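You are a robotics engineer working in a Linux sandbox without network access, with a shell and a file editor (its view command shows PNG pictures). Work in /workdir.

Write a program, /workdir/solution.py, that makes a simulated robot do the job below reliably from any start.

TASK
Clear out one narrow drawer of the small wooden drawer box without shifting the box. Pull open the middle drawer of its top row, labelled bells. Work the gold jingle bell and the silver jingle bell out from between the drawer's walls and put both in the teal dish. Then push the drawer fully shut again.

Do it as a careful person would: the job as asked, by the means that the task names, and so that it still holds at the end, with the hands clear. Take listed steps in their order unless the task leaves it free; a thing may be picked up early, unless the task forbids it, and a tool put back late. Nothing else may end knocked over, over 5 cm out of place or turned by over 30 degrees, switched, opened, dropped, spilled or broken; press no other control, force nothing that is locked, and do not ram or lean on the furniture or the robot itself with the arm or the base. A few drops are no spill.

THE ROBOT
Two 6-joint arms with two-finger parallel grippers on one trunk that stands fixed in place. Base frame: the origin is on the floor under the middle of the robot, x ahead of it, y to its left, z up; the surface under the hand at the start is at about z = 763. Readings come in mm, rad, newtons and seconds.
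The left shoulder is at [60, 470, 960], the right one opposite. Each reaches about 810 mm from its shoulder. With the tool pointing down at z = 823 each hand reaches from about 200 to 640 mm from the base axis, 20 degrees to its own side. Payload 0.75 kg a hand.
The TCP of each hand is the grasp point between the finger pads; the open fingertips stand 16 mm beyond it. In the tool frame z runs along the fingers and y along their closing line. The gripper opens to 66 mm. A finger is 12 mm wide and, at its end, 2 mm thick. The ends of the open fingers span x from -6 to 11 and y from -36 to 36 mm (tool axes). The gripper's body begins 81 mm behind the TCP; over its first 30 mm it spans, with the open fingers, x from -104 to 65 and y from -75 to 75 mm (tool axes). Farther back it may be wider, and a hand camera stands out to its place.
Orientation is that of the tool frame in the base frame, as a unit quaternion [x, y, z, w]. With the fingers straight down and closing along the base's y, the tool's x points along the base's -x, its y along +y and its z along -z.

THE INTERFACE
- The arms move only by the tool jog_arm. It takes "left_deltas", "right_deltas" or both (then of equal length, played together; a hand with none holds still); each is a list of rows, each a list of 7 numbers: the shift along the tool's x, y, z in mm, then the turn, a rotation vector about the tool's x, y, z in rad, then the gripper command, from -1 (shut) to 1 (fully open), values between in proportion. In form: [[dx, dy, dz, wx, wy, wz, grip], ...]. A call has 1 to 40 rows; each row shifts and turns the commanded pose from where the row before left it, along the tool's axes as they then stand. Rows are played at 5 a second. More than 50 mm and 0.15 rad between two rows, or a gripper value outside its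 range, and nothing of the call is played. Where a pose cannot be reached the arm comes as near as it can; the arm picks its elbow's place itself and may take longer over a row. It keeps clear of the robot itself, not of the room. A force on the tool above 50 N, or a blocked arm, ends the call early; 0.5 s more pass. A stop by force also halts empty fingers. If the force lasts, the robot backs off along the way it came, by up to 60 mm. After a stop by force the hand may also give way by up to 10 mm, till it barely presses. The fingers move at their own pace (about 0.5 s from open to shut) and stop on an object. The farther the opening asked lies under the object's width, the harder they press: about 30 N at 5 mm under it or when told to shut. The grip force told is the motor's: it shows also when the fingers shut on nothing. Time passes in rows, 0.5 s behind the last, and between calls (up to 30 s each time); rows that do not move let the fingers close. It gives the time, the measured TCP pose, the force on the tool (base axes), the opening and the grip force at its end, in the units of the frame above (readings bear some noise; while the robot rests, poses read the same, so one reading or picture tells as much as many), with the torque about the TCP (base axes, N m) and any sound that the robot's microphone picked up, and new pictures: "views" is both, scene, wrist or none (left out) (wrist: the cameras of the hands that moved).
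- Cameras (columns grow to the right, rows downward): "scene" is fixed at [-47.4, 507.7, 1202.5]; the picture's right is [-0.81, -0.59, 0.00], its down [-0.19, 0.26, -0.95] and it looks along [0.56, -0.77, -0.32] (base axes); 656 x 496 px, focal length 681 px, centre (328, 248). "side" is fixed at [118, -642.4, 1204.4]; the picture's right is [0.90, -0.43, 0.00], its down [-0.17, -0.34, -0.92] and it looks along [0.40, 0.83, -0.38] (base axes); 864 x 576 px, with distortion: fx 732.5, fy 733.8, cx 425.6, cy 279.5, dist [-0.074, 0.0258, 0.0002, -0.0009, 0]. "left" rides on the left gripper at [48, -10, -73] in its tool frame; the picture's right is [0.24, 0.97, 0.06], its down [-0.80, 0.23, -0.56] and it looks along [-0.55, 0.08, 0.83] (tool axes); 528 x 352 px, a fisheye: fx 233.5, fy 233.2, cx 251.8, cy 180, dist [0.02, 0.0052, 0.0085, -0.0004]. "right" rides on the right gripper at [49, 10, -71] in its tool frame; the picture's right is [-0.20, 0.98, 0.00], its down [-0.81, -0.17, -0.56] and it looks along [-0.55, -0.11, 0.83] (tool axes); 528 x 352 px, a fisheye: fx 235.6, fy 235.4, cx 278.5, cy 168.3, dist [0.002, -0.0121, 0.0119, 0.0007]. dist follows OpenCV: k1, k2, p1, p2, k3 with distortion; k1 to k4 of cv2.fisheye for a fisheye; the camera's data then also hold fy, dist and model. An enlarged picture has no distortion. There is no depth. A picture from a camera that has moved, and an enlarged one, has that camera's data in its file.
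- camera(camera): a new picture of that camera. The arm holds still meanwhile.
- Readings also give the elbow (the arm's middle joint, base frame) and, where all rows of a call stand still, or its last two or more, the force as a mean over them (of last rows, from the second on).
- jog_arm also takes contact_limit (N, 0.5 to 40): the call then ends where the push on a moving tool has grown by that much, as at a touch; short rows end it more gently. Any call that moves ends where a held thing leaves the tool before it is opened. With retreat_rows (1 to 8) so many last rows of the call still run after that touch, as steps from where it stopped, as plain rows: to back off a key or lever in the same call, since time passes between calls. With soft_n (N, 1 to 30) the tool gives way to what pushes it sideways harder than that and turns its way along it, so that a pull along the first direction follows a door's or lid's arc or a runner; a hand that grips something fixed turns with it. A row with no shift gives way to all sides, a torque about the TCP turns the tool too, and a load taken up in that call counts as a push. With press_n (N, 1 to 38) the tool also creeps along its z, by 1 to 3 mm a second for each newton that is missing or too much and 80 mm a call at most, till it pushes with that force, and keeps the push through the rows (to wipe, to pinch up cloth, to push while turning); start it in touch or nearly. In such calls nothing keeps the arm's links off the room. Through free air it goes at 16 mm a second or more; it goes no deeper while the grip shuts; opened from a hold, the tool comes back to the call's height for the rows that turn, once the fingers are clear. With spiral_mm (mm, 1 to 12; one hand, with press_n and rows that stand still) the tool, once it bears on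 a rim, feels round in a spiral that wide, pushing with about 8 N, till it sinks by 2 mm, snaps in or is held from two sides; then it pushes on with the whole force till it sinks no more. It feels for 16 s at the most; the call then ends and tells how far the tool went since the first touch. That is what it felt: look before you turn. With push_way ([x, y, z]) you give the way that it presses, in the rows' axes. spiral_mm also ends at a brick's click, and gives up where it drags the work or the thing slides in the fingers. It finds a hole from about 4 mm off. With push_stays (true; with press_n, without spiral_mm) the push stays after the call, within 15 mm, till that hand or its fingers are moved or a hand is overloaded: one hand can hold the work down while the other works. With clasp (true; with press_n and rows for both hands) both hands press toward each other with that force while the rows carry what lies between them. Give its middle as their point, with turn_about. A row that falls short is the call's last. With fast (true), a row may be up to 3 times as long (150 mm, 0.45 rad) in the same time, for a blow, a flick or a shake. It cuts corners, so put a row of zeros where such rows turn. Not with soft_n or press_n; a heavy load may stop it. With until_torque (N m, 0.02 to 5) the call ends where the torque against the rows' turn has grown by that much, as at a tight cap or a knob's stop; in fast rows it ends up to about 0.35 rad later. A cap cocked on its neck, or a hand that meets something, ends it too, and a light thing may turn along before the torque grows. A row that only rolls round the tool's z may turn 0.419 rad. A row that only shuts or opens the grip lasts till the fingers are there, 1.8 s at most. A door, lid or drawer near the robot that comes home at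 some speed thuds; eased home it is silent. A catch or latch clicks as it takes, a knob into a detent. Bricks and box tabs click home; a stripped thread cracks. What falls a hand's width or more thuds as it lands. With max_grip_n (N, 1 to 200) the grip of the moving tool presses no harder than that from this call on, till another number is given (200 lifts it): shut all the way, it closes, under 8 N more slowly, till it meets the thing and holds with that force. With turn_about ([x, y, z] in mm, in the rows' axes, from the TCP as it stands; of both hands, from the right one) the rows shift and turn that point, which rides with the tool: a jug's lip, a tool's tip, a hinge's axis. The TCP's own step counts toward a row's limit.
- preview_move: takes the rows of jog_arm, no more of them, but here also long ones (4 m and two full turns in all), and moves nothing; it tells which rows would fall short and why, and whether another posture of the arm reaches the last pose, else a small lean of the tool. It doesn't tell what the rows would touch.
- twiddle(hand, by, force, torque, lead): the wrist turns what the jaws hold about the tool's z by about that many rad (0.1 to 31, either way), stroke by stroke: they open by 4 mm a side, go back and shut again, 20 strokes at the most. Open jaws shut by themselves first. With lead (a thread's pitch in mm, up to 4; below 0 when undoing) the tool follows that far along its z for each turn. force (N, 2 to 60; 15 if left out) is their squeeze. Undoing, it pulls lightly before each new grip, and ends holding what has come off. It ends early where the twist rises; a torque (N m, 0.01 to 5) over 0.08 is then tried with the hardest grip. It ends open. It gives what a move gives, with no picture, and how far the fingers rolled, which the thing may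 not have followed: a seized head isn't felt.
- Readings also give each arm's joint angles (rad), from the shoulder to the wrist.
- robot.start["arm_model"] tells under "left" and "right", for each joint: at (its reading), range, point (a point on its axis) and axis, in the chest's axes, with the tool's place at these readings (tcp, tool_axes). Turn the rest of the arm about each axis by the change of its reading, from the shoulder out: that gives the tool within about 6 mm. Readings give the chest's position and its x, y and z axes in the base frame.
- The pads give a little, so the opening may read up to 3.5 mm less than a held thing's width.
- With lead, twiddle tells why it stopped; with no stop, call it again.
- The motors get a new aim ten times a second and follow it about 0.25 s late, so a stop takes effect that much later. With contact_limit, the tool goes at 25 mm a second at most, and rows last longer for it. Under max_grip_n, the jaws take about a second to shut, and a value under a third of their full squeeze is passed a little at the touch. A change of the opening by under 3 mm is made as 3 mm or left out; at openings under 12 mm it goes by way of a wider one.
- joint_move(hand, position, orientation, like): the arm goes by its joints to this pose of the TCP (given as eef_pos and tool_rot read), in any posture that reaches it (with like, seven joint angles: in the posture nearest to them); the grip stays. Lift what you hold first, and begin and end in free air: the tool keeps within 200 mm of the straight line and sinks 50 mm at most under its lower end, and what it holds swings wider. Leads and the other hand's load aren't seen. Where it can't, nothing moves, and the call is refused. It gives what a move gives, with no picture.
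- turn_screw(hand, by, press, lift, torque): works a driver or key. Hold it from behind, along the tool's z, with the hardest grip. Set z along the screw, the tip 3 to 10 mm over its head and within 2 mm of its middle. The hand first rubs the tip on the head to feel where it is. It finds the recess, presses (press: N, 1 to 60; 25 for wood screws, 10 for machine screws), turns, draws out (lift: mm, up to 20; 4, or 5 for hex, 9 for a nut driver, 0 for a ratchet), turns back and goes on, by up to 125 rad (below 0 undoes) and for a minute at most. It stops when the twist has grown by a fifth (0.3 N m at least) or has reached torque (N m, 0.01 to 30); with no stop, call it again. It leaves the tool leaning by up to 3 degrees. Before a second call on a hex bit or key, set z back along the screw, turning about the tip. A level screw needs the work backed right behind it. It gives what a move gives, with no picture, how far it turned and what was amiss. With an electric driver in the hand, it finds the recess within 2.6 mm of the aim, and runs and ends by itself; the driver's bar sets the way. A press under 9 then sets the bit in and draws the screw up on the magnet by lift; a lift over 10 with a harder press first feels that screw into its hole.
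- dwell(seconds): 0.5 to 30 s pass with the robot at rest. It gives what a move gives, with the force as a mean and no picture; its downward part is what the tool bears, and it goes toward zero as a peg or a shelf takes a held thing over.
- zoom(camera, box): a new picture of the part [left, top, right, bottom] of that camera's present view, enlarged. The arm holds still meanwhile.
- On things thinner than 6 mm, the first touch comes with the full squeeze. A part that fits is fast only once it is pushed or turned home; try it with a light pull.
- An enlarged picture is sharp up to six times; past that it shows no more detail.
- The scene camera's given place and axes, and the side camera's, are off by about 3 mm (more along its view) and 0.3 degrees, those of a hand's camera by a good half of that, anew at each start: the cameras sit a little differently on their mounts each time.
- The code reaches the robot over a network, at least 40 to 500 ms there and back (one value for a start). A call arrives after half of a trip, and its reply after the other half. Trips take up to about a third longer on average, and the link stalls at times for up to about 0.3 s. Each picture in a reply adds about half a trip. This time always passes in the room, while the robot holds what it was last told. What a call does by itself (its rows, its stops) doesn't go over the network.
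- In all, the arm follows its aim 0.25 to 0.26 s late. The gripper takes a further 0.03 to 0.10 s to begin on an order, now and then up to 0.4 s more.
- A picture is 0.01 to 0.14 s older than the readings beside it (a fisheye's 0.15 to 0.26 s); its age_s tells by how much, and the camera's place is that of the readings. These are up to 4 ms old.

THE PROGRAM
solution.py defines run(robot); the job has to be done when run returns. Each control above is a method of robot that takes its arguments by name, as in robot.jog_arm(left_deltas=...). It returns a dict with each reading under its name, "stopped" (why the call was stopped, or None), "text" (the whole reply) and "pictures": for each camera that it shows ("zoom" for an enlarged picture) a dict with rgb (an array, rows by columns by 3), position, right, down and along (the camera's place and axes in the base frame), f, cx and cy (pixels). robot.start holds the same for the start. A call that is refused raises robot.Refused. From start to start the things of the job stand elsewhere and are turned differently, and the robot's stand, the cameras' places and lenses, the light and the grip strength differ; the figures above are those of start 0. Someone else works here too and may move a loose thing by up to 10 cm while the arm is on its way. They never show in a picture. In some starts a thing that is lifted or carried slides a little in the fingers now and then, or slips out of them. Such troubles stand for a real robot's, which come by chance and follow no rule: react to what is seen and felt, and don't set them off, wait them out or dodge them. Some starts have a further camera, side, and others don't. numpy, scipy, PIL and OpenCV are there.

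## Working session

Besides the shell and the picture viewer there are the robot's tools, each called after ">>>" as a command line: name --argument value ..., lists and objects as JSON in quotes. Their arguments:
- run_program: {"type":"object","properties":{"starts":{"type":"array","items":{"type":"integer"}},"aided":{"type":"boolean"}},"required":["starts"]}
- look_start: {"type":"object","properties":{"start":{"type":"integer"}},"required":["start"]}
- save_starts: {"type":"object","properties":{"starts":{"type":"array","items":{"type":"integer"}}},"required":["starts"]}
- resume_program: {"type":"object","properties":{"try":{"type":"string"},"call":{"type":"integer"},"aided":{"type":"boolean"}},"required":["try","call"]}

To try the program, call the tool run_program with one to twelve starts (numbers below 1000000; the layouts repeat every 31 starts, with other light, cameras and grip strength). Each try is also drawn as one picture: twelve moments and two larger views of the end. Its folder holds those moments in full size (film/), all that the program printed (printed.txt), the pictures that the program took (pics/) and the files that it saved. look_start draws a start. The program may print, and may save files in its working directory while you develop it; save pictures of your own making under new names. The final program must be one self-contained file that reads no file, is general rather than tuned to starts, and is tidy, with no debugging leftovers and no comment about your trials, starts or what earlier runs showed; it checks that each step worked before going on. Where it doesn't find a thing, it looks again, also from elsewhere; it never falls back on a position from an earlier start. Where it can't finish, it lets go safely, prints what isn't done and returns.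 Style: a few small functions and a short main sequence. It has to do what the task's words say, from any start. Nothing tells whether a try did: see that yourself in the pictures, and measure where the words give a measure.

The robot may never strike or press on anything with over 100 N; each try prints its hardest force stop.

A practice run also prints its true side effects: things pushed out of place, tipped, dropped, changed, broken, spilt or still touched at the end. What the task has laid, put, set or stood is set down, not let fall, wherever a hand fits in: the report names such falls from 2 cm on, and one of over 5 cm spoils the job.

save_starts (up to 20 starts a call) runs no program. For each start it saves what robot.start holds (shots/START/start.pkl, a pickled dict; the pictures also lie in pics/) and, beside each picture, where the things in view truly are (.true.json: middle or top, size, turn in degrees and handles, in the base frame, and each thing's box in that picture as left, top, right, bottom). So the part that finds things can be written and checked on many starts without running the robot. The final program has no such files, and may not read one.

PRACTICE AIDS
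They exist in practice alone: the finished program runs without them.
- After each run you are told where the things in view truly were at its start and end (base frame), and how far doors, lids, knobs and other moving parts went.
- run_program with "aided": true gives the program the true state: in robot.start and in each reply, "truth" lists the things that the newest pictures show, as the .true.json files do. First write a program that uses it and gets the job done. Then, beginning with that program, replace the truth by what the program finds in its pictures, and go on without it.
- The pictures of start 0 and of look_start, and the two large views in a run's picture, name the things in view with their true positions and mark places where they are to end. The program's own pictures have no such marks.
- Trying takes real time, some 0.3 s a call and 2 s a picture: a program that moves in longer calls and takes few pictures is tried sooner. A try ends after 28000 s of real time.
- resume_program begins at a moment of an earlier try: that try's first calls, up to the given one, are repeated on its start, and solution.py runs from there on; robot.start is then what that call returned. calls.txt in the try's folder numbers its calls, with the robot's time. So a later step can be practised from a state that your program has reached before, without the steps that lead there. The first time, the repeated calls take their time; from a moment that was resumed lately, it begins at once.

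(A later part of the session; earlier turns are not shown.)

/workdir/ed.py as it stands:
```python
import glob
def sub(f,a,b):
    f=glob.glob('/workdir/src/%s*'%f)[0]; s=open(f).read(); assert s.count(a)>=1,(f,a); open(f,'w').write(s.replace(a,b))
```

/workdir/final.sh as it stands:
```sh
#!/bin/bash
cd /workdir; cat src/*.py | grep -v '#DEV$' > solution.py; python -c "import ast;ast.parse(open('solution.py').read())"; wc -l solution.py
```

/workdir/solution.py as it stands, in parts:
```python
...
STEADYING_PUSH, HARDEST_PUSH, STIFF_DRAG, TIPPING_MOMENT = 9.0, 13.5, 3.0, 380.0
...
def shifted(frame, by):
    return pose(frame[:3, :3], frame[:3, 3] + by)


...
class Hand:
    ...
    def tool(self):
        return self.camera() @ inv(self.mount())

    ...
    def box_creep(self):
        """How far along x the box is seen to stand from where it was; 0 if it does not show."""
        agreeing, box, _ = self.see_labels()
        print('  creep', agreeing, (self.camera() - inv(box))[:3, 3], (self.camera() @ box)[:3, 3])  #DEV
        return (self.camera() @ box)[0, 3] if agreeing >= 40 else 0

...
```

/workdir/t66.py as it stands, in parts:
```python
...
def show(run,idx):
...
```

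>>> run_program --starts '[7066,7038,4010,2031]' --aided true

```text
start 7066: the program ran to its end; ended at 431 s after 208 calls; force stops 0; side effects: none; picture: runs/043_start7066/film.png
truly, at the start (base frame, mm): bells drawer middle [639.0, 73.0, 848.0], slid to 0.0 (shut 0.0, open 95.0); sorting dish middle [442.0, -96.0, 777.0], turned -100.0 degrees; small drawer box middle [648.0, 72.0, 827.0], turned -96.0 degrees; buttons drawer middle [649.0, 166.0, 848.0], slid to 0.0 (shut 0.0, open 95.0); enamel dot backing film middle [609.0, 322.0, 764.0], turned -87.0 degrees; twine drawer middle [628.0, -20.0, 848.0], slid to 0.0 (shut 0.0, open 95.0); foam drawer middle [649.0, 166.0, 787.0], slid to 0.0 (shut 0.0, open 95.0); gems drawer middle [639.0, 73.0, 787.0], slid to 0.0 (shut 0.0, open 95.0)
truly, at the end (base frame, mm): bells drawer middle [636.0, 72.0, 848.0], slid to 0.0 (shut 0.0, open 95.0); jingle bell middle [456.0, -114.0, 777.0], turned 162.0 degrees; sorting dish middle [443.0, -97.0, 777.0], turned -99.0 degrees; jingle bell middle [432.0, -105.0, 777.0], turned -165.0 degrees; small drawer box middle [646.0, 71.0, 827.0], turned -96.0 degrees; large enamel dot middle [585.0, 349.0, 766.0], turned -87.0 degrees; small enamel dot middle [586.0, 338.0, 765.0], turned -87.0 degrees; small enamel dot middle [587.0, 329.0, 765.0], turned -87.0 degrees; small enamel dot middle [587.0, 320.0, 765.0], turned -87.0 degrees; large enamel dot middle [597.0, 349.0, 766.0], turned -87.0 degrees; small enamel dot middle [588.0, 311.0, 765.0], turned -87.0 degrees; small enamel dot middle [598.0, 338.0, 765.0], turned -87.0 degrees; small enamel dot middle [588.0, 302.0, 765.0], turned -87.0 degrees; small enamel dot middle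 [598.0, 329.0, 765.0], turned -87.0 degrees; cocoa card middle [606.0, -379.0, 771.0], turned -94.0 degrees; small enamel dot middle [589.0, 293.0, 765.0], turned -87.0 degrees
truly, parts that move: bells drawer slides from 0 (shut) to 95 (open) mm: 0 at the start, 0 to 90.5 on the way, 0 at the end; buttons drawer slides from 0 (shut) to 95 (open) mm: 0 at the start, 0 to 0 on the way, 0 at the end; twine drawer slides from 0 (shut) to 95 (open) mm: 0 at the start, 0 to 0 on the way, 0 at the end; foam drawer slides from 0 (shut) to 95 (open) mm: 0 at the start, 0 to 0 on the way, 0 at the end; gems drawer slides from 0 (shut) to 95 (open) mm: 0 at the start, 0 to 0 on the way, 0 at the end; pull tab slides from 0 (shut) to 12 (open) mm: -0 at the start, -0 to -0 on the way, -0 at the end; spare drawer slides from 0 (shut) to 95 (open) mm: 0 at the start, 0 to 0 on the way, 0 at the end; stamp press lid turns from 0 (shut) to 186 (open) degrees: -1.2 at the start, -1.2 to -1.2 on the way, -1.2 at the end

start 7038: the program ran to its end; ended at 334 s after 190 calls; force stops 0; side effects: none; picture: runs/043_start7038/film.png
truly, at the start (base frame, mm): bells drawer middle [603.0, 139.0, 843.0], slid to 0.0 (shut 0.0, open 95.0); sorting dish middle [429.0, 20.0, 772.0], turned 121.0 degrees; small drawer box middle [613.0, 139.0, 822.0], turned -91.0 degrees; twine drawer middle [602.0, 46.0, 843.0], slid to 0.0 (shut 0.0, open 95.0); buttons drawer middle [605.0, 233.0, 843.0], slid to 0.0 (shut 0.0, open 95.0); spare drawer middle [602.0, 46.0, 782.0], slid to 0.0 (shut 0.0, open 95.0); foam drawer middle [605.0, 233.0, 782.0], slid to 0.0 (shut 0.0, open 95.0); gems drawer middle [603.0, 139.0, 782.0], slid to 0.0 (shut 0.0, open 95.0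); enamel dot backing film middle [628.0, 344.0, 759.0], turned -98.0 degrees; cocoa card middle [617.0, -313.0, 766.0], turned -89.0 degrees; ink pad lid middle [706.0, -159.0, 771.0], turned -74.0 degrees; blue pulpboard tag middle [615.0, 461.0, 759.0], turned -124.0 degrees; cream pulpboard tag middle [565.0, 530.0, 759.0], turned -78.0 degrees
truly, at the end (base frame, mm): bells drawer middle [603.0, 138.0, 843.0], slid to 0.0 (shut 0.0, open 95.0); jingle bell middle [424.0, 9.0, 771.0], turned 24.0 degrees; sorting dish middle [429.0, 21.0, 772.0], turned 121.0 degrees; jingle bell middle [438.0, 31.0, 771.0], turned -23.0 degrees; small drawer box middle [613.0, 138.0, 822.0], turned -91.0 degrees; cream pulpboard tag middle [565.0, 530.0, 759.0], turned -78.0 degrees; buttons drawer middle [604.0, 232.0, 843.0], slid to 0.0 (shut 0.0, open 95.0); blue pulpboard tag middle [615.0, 461.0, 759.0], turned -124.0 degrees
truly, parts that move: bells drawer slides from 0 (shut) to 95 (open) mm: 0 at the start, 0 to 92.5 on the way, 0 at the end; twine drawer slides from 0 (shut) to 95 (open) mm: 0 at the start, 0 to 0 on the way, 0 at the end; buttons drawer slides from 0 (shut) to 95 (open) mm: 0 at the start, 0 to 0 on the way, 0 at the end; spare drawer slides from 0 (shut) to 95 (open) mm: 0 at the start, 0 to 0 on the way, 0 at the end; foam drawer slides from 0 (shut) to 95 (open) mm: 0 at the start, 0 to 0 on the way, 0 at the end; gems drawer slides from 0 (shut) to 95 (open) mm: 0 at the start, 0 to 0 on the way, 0 at the end; stamp press lid turns from 0 (shut) to 186 (open) degrees: -1.2 at the start, -1.2 to -1.2 on the way, -1.2 at the end; press crank turns from 0 (shut) to 1080 (open) degrees: 0 at the start, 0 to 0 on the way, 0 at the end

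start 4010: the program ran to its end; ended at 376 s after 180 calls; force stops 0; side effects: none; picture: runs/043_start4010/film.png
truly, at the start (base frame, mm): bells drawer middle [628.0, -65.0, 845.0], slid to 0.0 (shut 0.0, open 95.0); sorting dish middle [434.0, -176.0, 775.0], turned -69.0 degrees; small drawer box middle [638.0, -65.0, 825.0], turned -94.0 degrees; buttons drawer middle [635.0, 28.0, 845.0], slid to 0.0 (shut 0.0, open 95.0); twine drawer middle [622.0, -158.0, 845.0], slid to 0.0 (shut 0.0, open 95.0); blue pulpboard tag middle [564.0, 237.0, 762.0], turned -142.0 degrees; foam drawer middle [635.0, 28.0, 784.0], slid to 0.0 (shut 0.0, open 95.0); enamel dot backing film middle [613.0, 154.0, 761.0], turned -121.0 degrees; spare drawer middle [622.0, -158.0, 784.0], slid to 0.0 (shut 0.0, open 95.0); gems drawer middle [628.0, -65.0, 784.0], slid to 0.0 (shut 0.0, open 95.0); cream pulpboard tag middle [580.0, 333.0, 762.0], turned -59.0 degrees
truly, at the end (base frame, mm): bells drawer middle [628.0, -63.0, 845.0], slid to 0.0 (shut 0.0, open 95.0); jingle bell middle [429.0, -188.0, 774.0], turned 121.0 degrees; sorting dish middle [434.0, -176.0, 775.0], turned -69.0 degrees; jingle bell middle [436.0, -162.0, 774.0], turned 50.0 degrees; small drawer box middle [638.0, -64.0, 825.0], turned -93.0 degrees; cream pulpboard tag middle [580.0, 333.0, 762.0], turned -59.0 degrees; blue pulpboard tag middle [564.0, 237.0, 762.0], turned -142.0 degrees
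truly, parts that move: bells drawer slides from 0 (shut) to 95 (open) mm: 0 at the start, 0 to 93.4 on the way, 0 at the end; buttons drawer slides from 0 (shut) to 95 (open) mm: 0 at the start, 0 to 0 on the way, 0 at the end; twine drawer slides from 0 (shut) to 95 (open) mm: 0 at the start, 0 to 0 on the way, 0 at the end; foam drawer slides from 0 (shut) to 95 (open) mm: 0 at the start, 0 to 0 on the way, 0 at the end; spare drawer slides from 0 (shut) to 95 (open) mm: 0 at the start, 0 to 0 on the way, 0 at the end; gems drawer slides from 0 (shut) to 95 (open) mm: 0 at the start, 0 to 0 on the way, 0 at the end; press crank turns from 0 (shut) to 1080 (open) degrees: 0 at the start, 0 to 0 on the way, 0 at the end; stamp press lid turns from 0 (shut) to 186 (open) degrees: -1.2 at the start, -1.2 to -1.2 on the way, -1.2 at the end

start 2031: the program ran to its end; ended at 349 s after 195 calls; force stops 0; side effects: none; picture: runs/043_start2031/film.png
truly, at the start (base frame, mm): bells drawer middle [551.0, -2.0, 835.0], slid to 0.0 (shut 0.0, open 95.0); sorting dish middle [361.0, -135.0, 764.0], turned -8.0 degrees; small drawer box middle [560.0, -2.0, 814.0], turned -93.0 degrees; buttons drawer middle [555.0, 91.0, 835.0], slid to 0.0 (shut 0.0, open 95.0); twine drawer middle [546.0, -95.0, 835.0], slid to 0.0 (shut 0.0, open 95.0); foam drawer middle [555.0, 91.0, 774.0], slid to 0.0 (shut 0.0, open 95.0); enamel dot backing film middle [516.0, 212.0, 751.0], turned -133.0 degrees; spare drawer middle [546.0, -95.0, 774.0], slid to 0.0 (shut 0.0, open 95.0); gems drawer middle [551.0, -2.0, 774.0], slid to 0.0 (shut 0.0, open 95.0); cream pulpboard tag middle [486.0, 353.0, 751.0], turned -123.0 degrees; blue pulpboard tag middle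 [557.0, 296.0, 751.0], turned -141.0 degrees; ink pad lid middle [642.0, -304.0, 763.0], turned -76.0 degrees; cocoa card middle [546.0, -455.0, 758.0], turned -91.0 degrees
truly, at the end (base frame, mm): bells drawer middle [548.0, -1.0, 835.0], slid to 0.0 (shut 0.0, open 95.0); jingle bell middle [350.0, -130.0, 764.0], turned -33.0 degrees; sorting dish middle [361.0, -135.0, 764.0], turned -8.0 degrees; jingle bell middle [373.0, -140.0, 764.0], turned 167.0 degrees; small drawer box middle [558.0, -2.0, 814.0], turned -93.0 degrees; cream pulpboard tag middle [486.0, 353.0, 751.0], turned -123.0 degrees; cocoa card middle [546.0, -455.0, 758.0], turned -91.0 degrees; pull tab middle [566.0, -532.0, 758.0], slid to -0.0 (shut 0.0, open 12.0); clear stamp block middle [548.0, -602.0, 764.0], turned -92.0 degrees; blue pulpboard tag middle [557.0, 296.0, 751.0], turned -141.0 degrees; enamel dot backing film middle [516.0, 212.0, 751.0], turned -133.0 degrees; glass craft mat middle [619.0, -469.0, 754.0], turned -93.0 degrees
truly, parts that move: bells drawer slides from 0 (shut) to 95 (open) mm: 0 at the start, 0 to 92.8 on the way, 0 at the end; buttons drawer slides from 0 (shut) to 95 (open) mm: 0 at the start, 0 to 0 on the way, 0 at the end; twine drawer slides from 0 (shut) to 95 (open) mm: 0 at the start, 0 to 0 on the way, 0 at the end; foam drawer slides from 0 (shut) to 95 (open) mm: 0 at the start, 0 to 0 on the way, 0 at the end; spare drawer slides from 0 (shut) to 95 (open) mm: 0 at the start, 0 to 0 on the way, 0 at the end; gems drawer slides from 0 (shut) to 95 (open) mm: 0 at the start, 0 to 0 on the way, 0 at the end; pull tab slides from 0 (shut) to 12 (open) mm: -0 at the start, -0 to -0 on the way, -0 at the end; press crank turns from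 0 (shut) to 1080 (open) degrees: 0 at the start, 0 to 0 on the way, 0 at the end
```

```bash
cd /workdir; cat > cr.sh <<'E'
#!/bin/bash
for d in runs/$1*; do echo "== $d"; grep -E 'creep|leg lag|TRUTH' $d/out.txt | sed -E 's/ +/ /g; s/\[ /[/g' | awk '/TRUTH/{match($0,/\] [-0-9.]+ /); s=substr($0,RSTART+2,RLENGTH-3); match($0,/smal \[[^]]*\]/); split(substr($0,RSTART+6,RLENGTH-7),b," "); if(x0==""){x0=b[1];y0=b[2]}; next} /leg lag/{l=$3" "$5" "$7; next} {printf "%s | true %.1f %.1f slide %s | %s\n",$0,b[1]-x0,b[2]-y0,s,l; l=""}'; done
E
chmod +x cr.sh; ./cr.sh 043
```

```text
== runs/043_start2031
 creep 110 [-0.3 -0. -0.2] [-0.2 0.1 0.2] | true 0.0 0.0 slide -0.0 | 
 creep 112 [-0.9 -0.7 -0.3] [-0.8 -0.4 0.2] | true 0.0 0.0 slide 0.0 | 6.4 0.1 0.0
 creep 112 [-2.4 -1.4 -0.3] [-2.3 -1.3 0.2] | true -1.9 -2.0 slide 0.5 | 5.1 -0.4 2.1
 creep 110 [-2.9 -1.3 -0.7] [-2.8 -1.1 -0. ] | true -2.0 -1.0 slide 4.2 | 3.6 -2.0 3.8
 creep 108 [-3. -0.8 -0.7] [-3. -0.9 -0.1] | true -3.0 -1.1 slide 11.2 | -0.1 -2.1 5.0
 creep 105 [-3.4 -0. -1.3] [-3.4 -0.7 -0.5] | true -3.0 -1.1 slide 30.6 | 1.1 -2.3 5.0
 creep 76 [-3.2 -0.1 -1.2] [-3.3 -0.9 -0.5] | true -3.0 -1.1 slide 76.1 | -0.5 -2.5 5.4
 creep 74 [-3.4 0.1 -1.3] [-3.5 -1.2 -0.7] | true -3.0 -1.1 slide 82.5 | 0.8 -2.6 5.2
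 creep 60 [-1.8 -0.3 -0.7] [-1.8 -0.5 -0.5] | true -3.0 -1.1 slide 92.7 | 
 creep 73 [-1.7 -0.2 -0.3] [-1.7 -0.3 -0.2] | true -3.0 -0.1 slide 84.5 | -1.5 0.1 5.5
 creep 88 [-1.5 0.1 0.2] [-1.5 0. 0.2] | true -3.0 -0.1 slide 64.5 | 0.9 0.3 5.0
 creep 109 [-1.1 -0.5 -0.2] [-0.9 0.2 0.4] | true -2.0 -0.1 slide 19.5 | -0.6 0.4 5.3
 creep 112 [-1.3 -0.1 -0.3] [-1.1 0.4 0.3] | true -2.0 -0.1 slide 9.8 | 1.0 0.6 5.1
== runs/043_start4010
 creep 92 [0. -0. -0.4] [0.1 0.2 -0.1] | true 0.1 -1.0 slide 0.0 | 
 creep 90 [-0.2 -0.2 -0.4] [-0.2 0. -0.1] | true 0.1 -1.0 slide 3.5 | 3.3 -0.3 0.0
 creep 86 [-0.5 -0.2 -0.9] [-0.3 0.1 -0.1] | true 0.1 -1.0 slide 9.8 | 0.8 -0.2 1.1
 creep 84 [-0.9 -0.4 -1.7] [-0.6 -0.2 -0.1] | true 0.1 -1.0 slide 30.6 | 0.1 -0.2 1.3
 creep 63 [1. 0.3 3.8] [0.6 0. -0.2] | true 0.1 -1.0 slide 74.4 | 1.2 -0.2 1.4
 creep 53 [4.1 7.2 15.6] [3.1 1.9 -0.3] | true 0.1 -1.0 slide 84.1 | -0.5 -0.2 1.8
 creep 41 [2.6 3.7 7.9] [1.9 0.9 0. ] | true 0.1 -1.0 slide 93.4 | 
 creep 43 [4.9 7.4 17.9] [3.8 2.5 -0.2] | true 0.0 0.0 slide 87.2 | 0.9 -0.3 1.6
 creep 66 [0.6 -0.4 1.8] [0.4 0.8 -0.2] | true 0.0 0.0 slide 68.6 | 2.6 -0.6 1.9
 creep 69 [0.5 -0.3 1.3] [0.4 0.9 -0.1] | true -1.0 0.9 slide 62.2 | 0.7 -0.7 2.7
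 creep 84 [-0.9 -0.3 -2.3] [-0.5 0.8 -0. ] | true -1.0 0.9 slide 40.1 | -1.1 -0.7 3.0
 creep 89 [-0.3 0.1 -1.2] [-0.1 1. -0.4] | true -1.0 0.9 slide 8.5 | -0.1 -0.7 2.6
== runs/043_start7038
 creep 120 [-0.3 -0.3 0.3] [-0.4 0.1 0.1] | true 0.0 0.0 slide 0.1 | 
 creep 121 [-0.5 -0.3 0.2] [-0.5 0.1 0.2] | true 0.0 0.0 slide 4.9 | 2.1 -0.2 0.0
 creep 119 [-0.9 -0.6 0.3] [-1. -0. 0.2] | true 0.0 0.0 slide 9.5 | 1.8 -0.2 0.7
 creep 118 [-0.9 -0.7 0.4] [-1. -0.1 0.2] | true 0.0 0.0 slide 28.7 | 1.8 -0.3 1.3
 creep 89 [-0.8 -1.8 0.3] [-0.9 -0.3 0.1] | true -1.0 0.0 slide 73.1 | 0.7 -0.3 1.9
 creep 85 [-1.3 -1.4 0.1] [-1.4 -0.2 0.1] | true -1.0 1.0 slide 82.6 | 0.7 -0.3 2.1
 creep 81 [-0.1 -0.9 1.3] [-0.2 -0.4 0.2] | true -1.0 0.0 slide 92.2 | 
 creep 87 [0.3 0.2 -0.7] [0.3 0. -0.3] | true -1.0 0.0 slide 84.0 | -1.8 -0.0 2.4
 creep 97 [0.4 -0. -0.8] [0.4 0. -0.3] | true -1.0 0.0 slide 61.8 | -1.2 0.2 1.8
 creep 120 [0.4 0.3 -0.2] [0.4 0.3 -0.3] | true -1.0 0.0 slide 16.3 | -0.4 0.2 1.3
 creep 121 [0.5 0.5 -0.4] [0.5 0.4 -0.3] | true -1.0 0.0 slide 7.1 | -1.3 0.3 1.2
== runs/043_start7066
 creep 119 [-0.2 0.1 -0.4] [-0.2 0.1 -0.3] | true 0.0 0.0 slide 0.0 | 
 creep 118 [-0.5 0.2 -0.2] [-0.5 0.2 -0.2] | true 0.0 0.0 slide 3.9 | 2.7 -0.1 0.0
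 creep 118 [-1. -0.4 -0.2] [-1.1 0.3 -0.1] | true -1.1 0.9 slide 8.1 | 2.1 -0.2 0.9
 creep 116 [-1.1 -0.8 0.1] [-1.2 -0. -0. ] | true -1.1 0.9 slide 13.8 | 1.2 -0.4 1.6
 creep 112 [-1.1 -0.7 -0. ] [-1.2 0.1 -0.3] | true -1.1 0.9 slide 33.1 | 1.5 -0.4 2.0
 creep 82 [-1.7 -2.5 -1.3] [-1.8 -0.1 -0.3] | true -1.1 0.9 slide 76.8 | 1.2 -0.5 2.5
 creep 77 [-1.9 -4.3 0.5] [-2.1 -0.7 0.3] | true -1.1 0.9 slide 82.2 | 0.5 -0.5 2.9
 creep 75 [-2.9 -6.4 4. ] [-3.3 -0.6 0.5] | true -2.1 0.8 slide 90.5 | 
 creep 80 [-1.7 0.3 -0.9] [-1.6 -0.2 -0.3] | true -3.0 -0.3 slide 83.8 | -0.1 -1.1 3.1
 creep 93 [-1.4 1.5 -0.9] [-1.3 -0.4 -0.5] | true -2.0 -0.2 slide 63.1 | -0.0 -0.8 3.0
 creep 115 [-1. 1.5 -0.3] [-0.9 -0.1 -0.5] | true -2.0 -0.2 slide 18.8 | 0.3 -0.8 3.0
 creep 116 [-1. 1.5 -0.1] [-0.9 0. -0.2] | true -2.0 -0.2 slide 10.9 | 1.4 -0.7 3.1
```

```bash
cd /workdir && python - <<'E'
from ed import sub
sub('d','''        """How far along x the box is seen to stand from where it was; 0 if it does not show."""''','''        """How far along x the box is seen to stand from its known place; 0 if too little of it shows."""''')
sub('d','''[0, 3] if agreeing >= 40 else 0''','''[0, 3] if agreeing >= 60 else 0''')
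sub('d','''        """Take a picture and fit the box to it, as fit_labels does."""''','''        """Take a picture and fit the box's pose to it: edge points that agree, pose, covariance."""''')
sub('f','''            seen = hand.box_creep()
            if steadying and not firm and (self.drag > STIFF_DRAG or way * seen > 2):
''','''            creep = way * hand.box_creep()
            if steadying and not firm and (self.drag > STIFF_DRAG or creep > 2):
''')
sub('f','''            crept = (steadying.hand.tool() - steadying.touch)[0, 3] if steadying else 0
            end = shifted(start, [self.slide - to + crept, 0, 0])
''','''            give = (steadying.hand.tool() - steadying.touch)[0, 3] if steadying else 0
            end = shifted(start, [self.slide - to + give, 0, 0])
''')
sub('f','if abs(crept) > 7 or not','if creep > 7 or not')
sub('f','% (lag, crept, self.drag)','% (lag, give, self.drag)')
sub('f','''        Against a stiff drawer the steadying hand presses harder. If the box creeps all the same, this ends early.
''','''        If the drawer is stiff or the box is seen to creep, the steadying hand presses harder.
        If the box creeps on all the same, this ends early.
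''')
E
./final.sh; awk 'length>120' solution.py; grep -n 'DEV\|crept' solution.py; python -m pyflakes solution.py 2>&1 | head; sed -n '/^def steadying_touch/,/def work_knob/p' solution.py; rm -rf dev/src_044; cp -r src dev/src_044; python -c "print(7998%31)"
```

```text
1150 solution.py
python3.13: No module named pyflakes
def steadying_touch(hand):
    """A pose with the fingertips on the box's top and the arm well bent, or None if the hand does not reach."""
    spots = [hand.own_side(x, y, BOX_TOP + 3) for x, y in ((90, 60), (70, 80), (45, 100), (24, 110), (15, 128))]
    touches = [holding(attitude(STEADYING_PITCH, heading=hand.heading(spot)), FINGERTIP, spot) for spot in spots]
    return min((touch for touch in touches if hand.reaches(shifted(touch, [10, 0, 30]))), default=None,
               key=lambda touch: max(norm(backed(touch, HAND_LENGTH)[:3, 3] - hand.shoulder()), ARM_LENGTH - 45))


@contextmanager
def box_steadied(helpers):
    """Meanwhile a helping hand, if one reaches, presses on the box's top. Gives that hand and its pose, or None."""
    touch = steadying_touch(helpers[0]) if helpers else None
    if touch is None:
        yield None
        return
    hand = helpers[0].take_turn()
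    hand.gap = 0.0
    hand.settle(backed(touch, 80), within=4)
    hand.move(shifted(touch, [0, 0, 12]), 12)
    hand.move(shifted(touch, [0, 0, 1]), 4)
    try:
        pressing = hand.press(hand.tool(), [1, 0, -STEADYING_PUSH]) and abs((hand.tool() - touch)[2, 3]) < 8
        yield Steadying(hand, hand.tool()) if pressing else None
    finally:
        hand.press(hand.tool(), [0, 0, 0])
        hand.move(shifted(hand.tool(), [0, 0, 20]), 5)
        hand.move(backed(touch, 80))
        hand.park()


class Drawer:
    """The bells drawer: how far it is out and what force it takes to run it. The first hand works the knob."""

    def __init__(self, hands):
        self.hands, self.slide, self.drag = hands, 0.0, 0.0

    def measure(self, expected):
        slides = (look_at_drawer(hand, expected) for hand in self.hands)
        self.slide = next((slide for slide in slides if slide is not None), None)
        if self.slide is None:
            raise Unfinished("the drawer's label does not show")

    def haul(self, goal, step, force, steadying):
        """Move the knob with a force along x. With no hand on the box, bearing down on the knob holds the box."""
        down = 0 if steadying else min(3 * abs(force), TIPPING_MOMENT / -goal[0, 3], HARDEST_PUSH)
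        return self.hands[0].move(goal, step, [force, 0, -down])

    def draw(self, to, steadying):
        """Feel the drag in short legs till the drawer follows the knob, ease it to a slide and let the force off.

        If the drawer is stiff or the box is seen to creep, the steadying hand presses harder.
        If the box creeps on all the same, this ends early.
        """
        hand, way, leg, firm = self.hands[0], np.sign(self.slide - to), 7.0, False
        start = hand.tool()
        for _ in range(16):
            creep = way * hand.box_creep()
            if steadying and not firm and (self.drag > STIFF_DRAG or creep > 2):
                firm = steadying.hand.press(steadying.touch, [1.5 - 1.5 * way, 0, -HARDEST_PUSH])
                if not firm:
                    break
            give = (steadying.hand.tool() - steadying.touch)[0, 3] if steadying else 0
            end = shifted(start, [self.slide - to + give, 0, 0])
            left = way * (end - hand.tool())[0, 3]
            short = max(left - leg, 10) if left > 14 else 0
            goal, step = shifted(end, [-way * short, 0, 0]), 1 + leg / 15 if short else 0.7
            if creep > 7 or not self.haul(goal, step, way * self.drag, steadying) or not short:
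                break
            lag = way * (goal - hand.tool())[0, 3]
            self.drag = np.clip(self.drag + lag / HAND_GIVE, -1, HARDEST_PUSH)
            leg = 7.0 if lag > 2 else min(3 * leg, 45)
        self.haul(hand.tool(), 1, 0, steadying)

    def work_knob(self, to, steadying):
0
```

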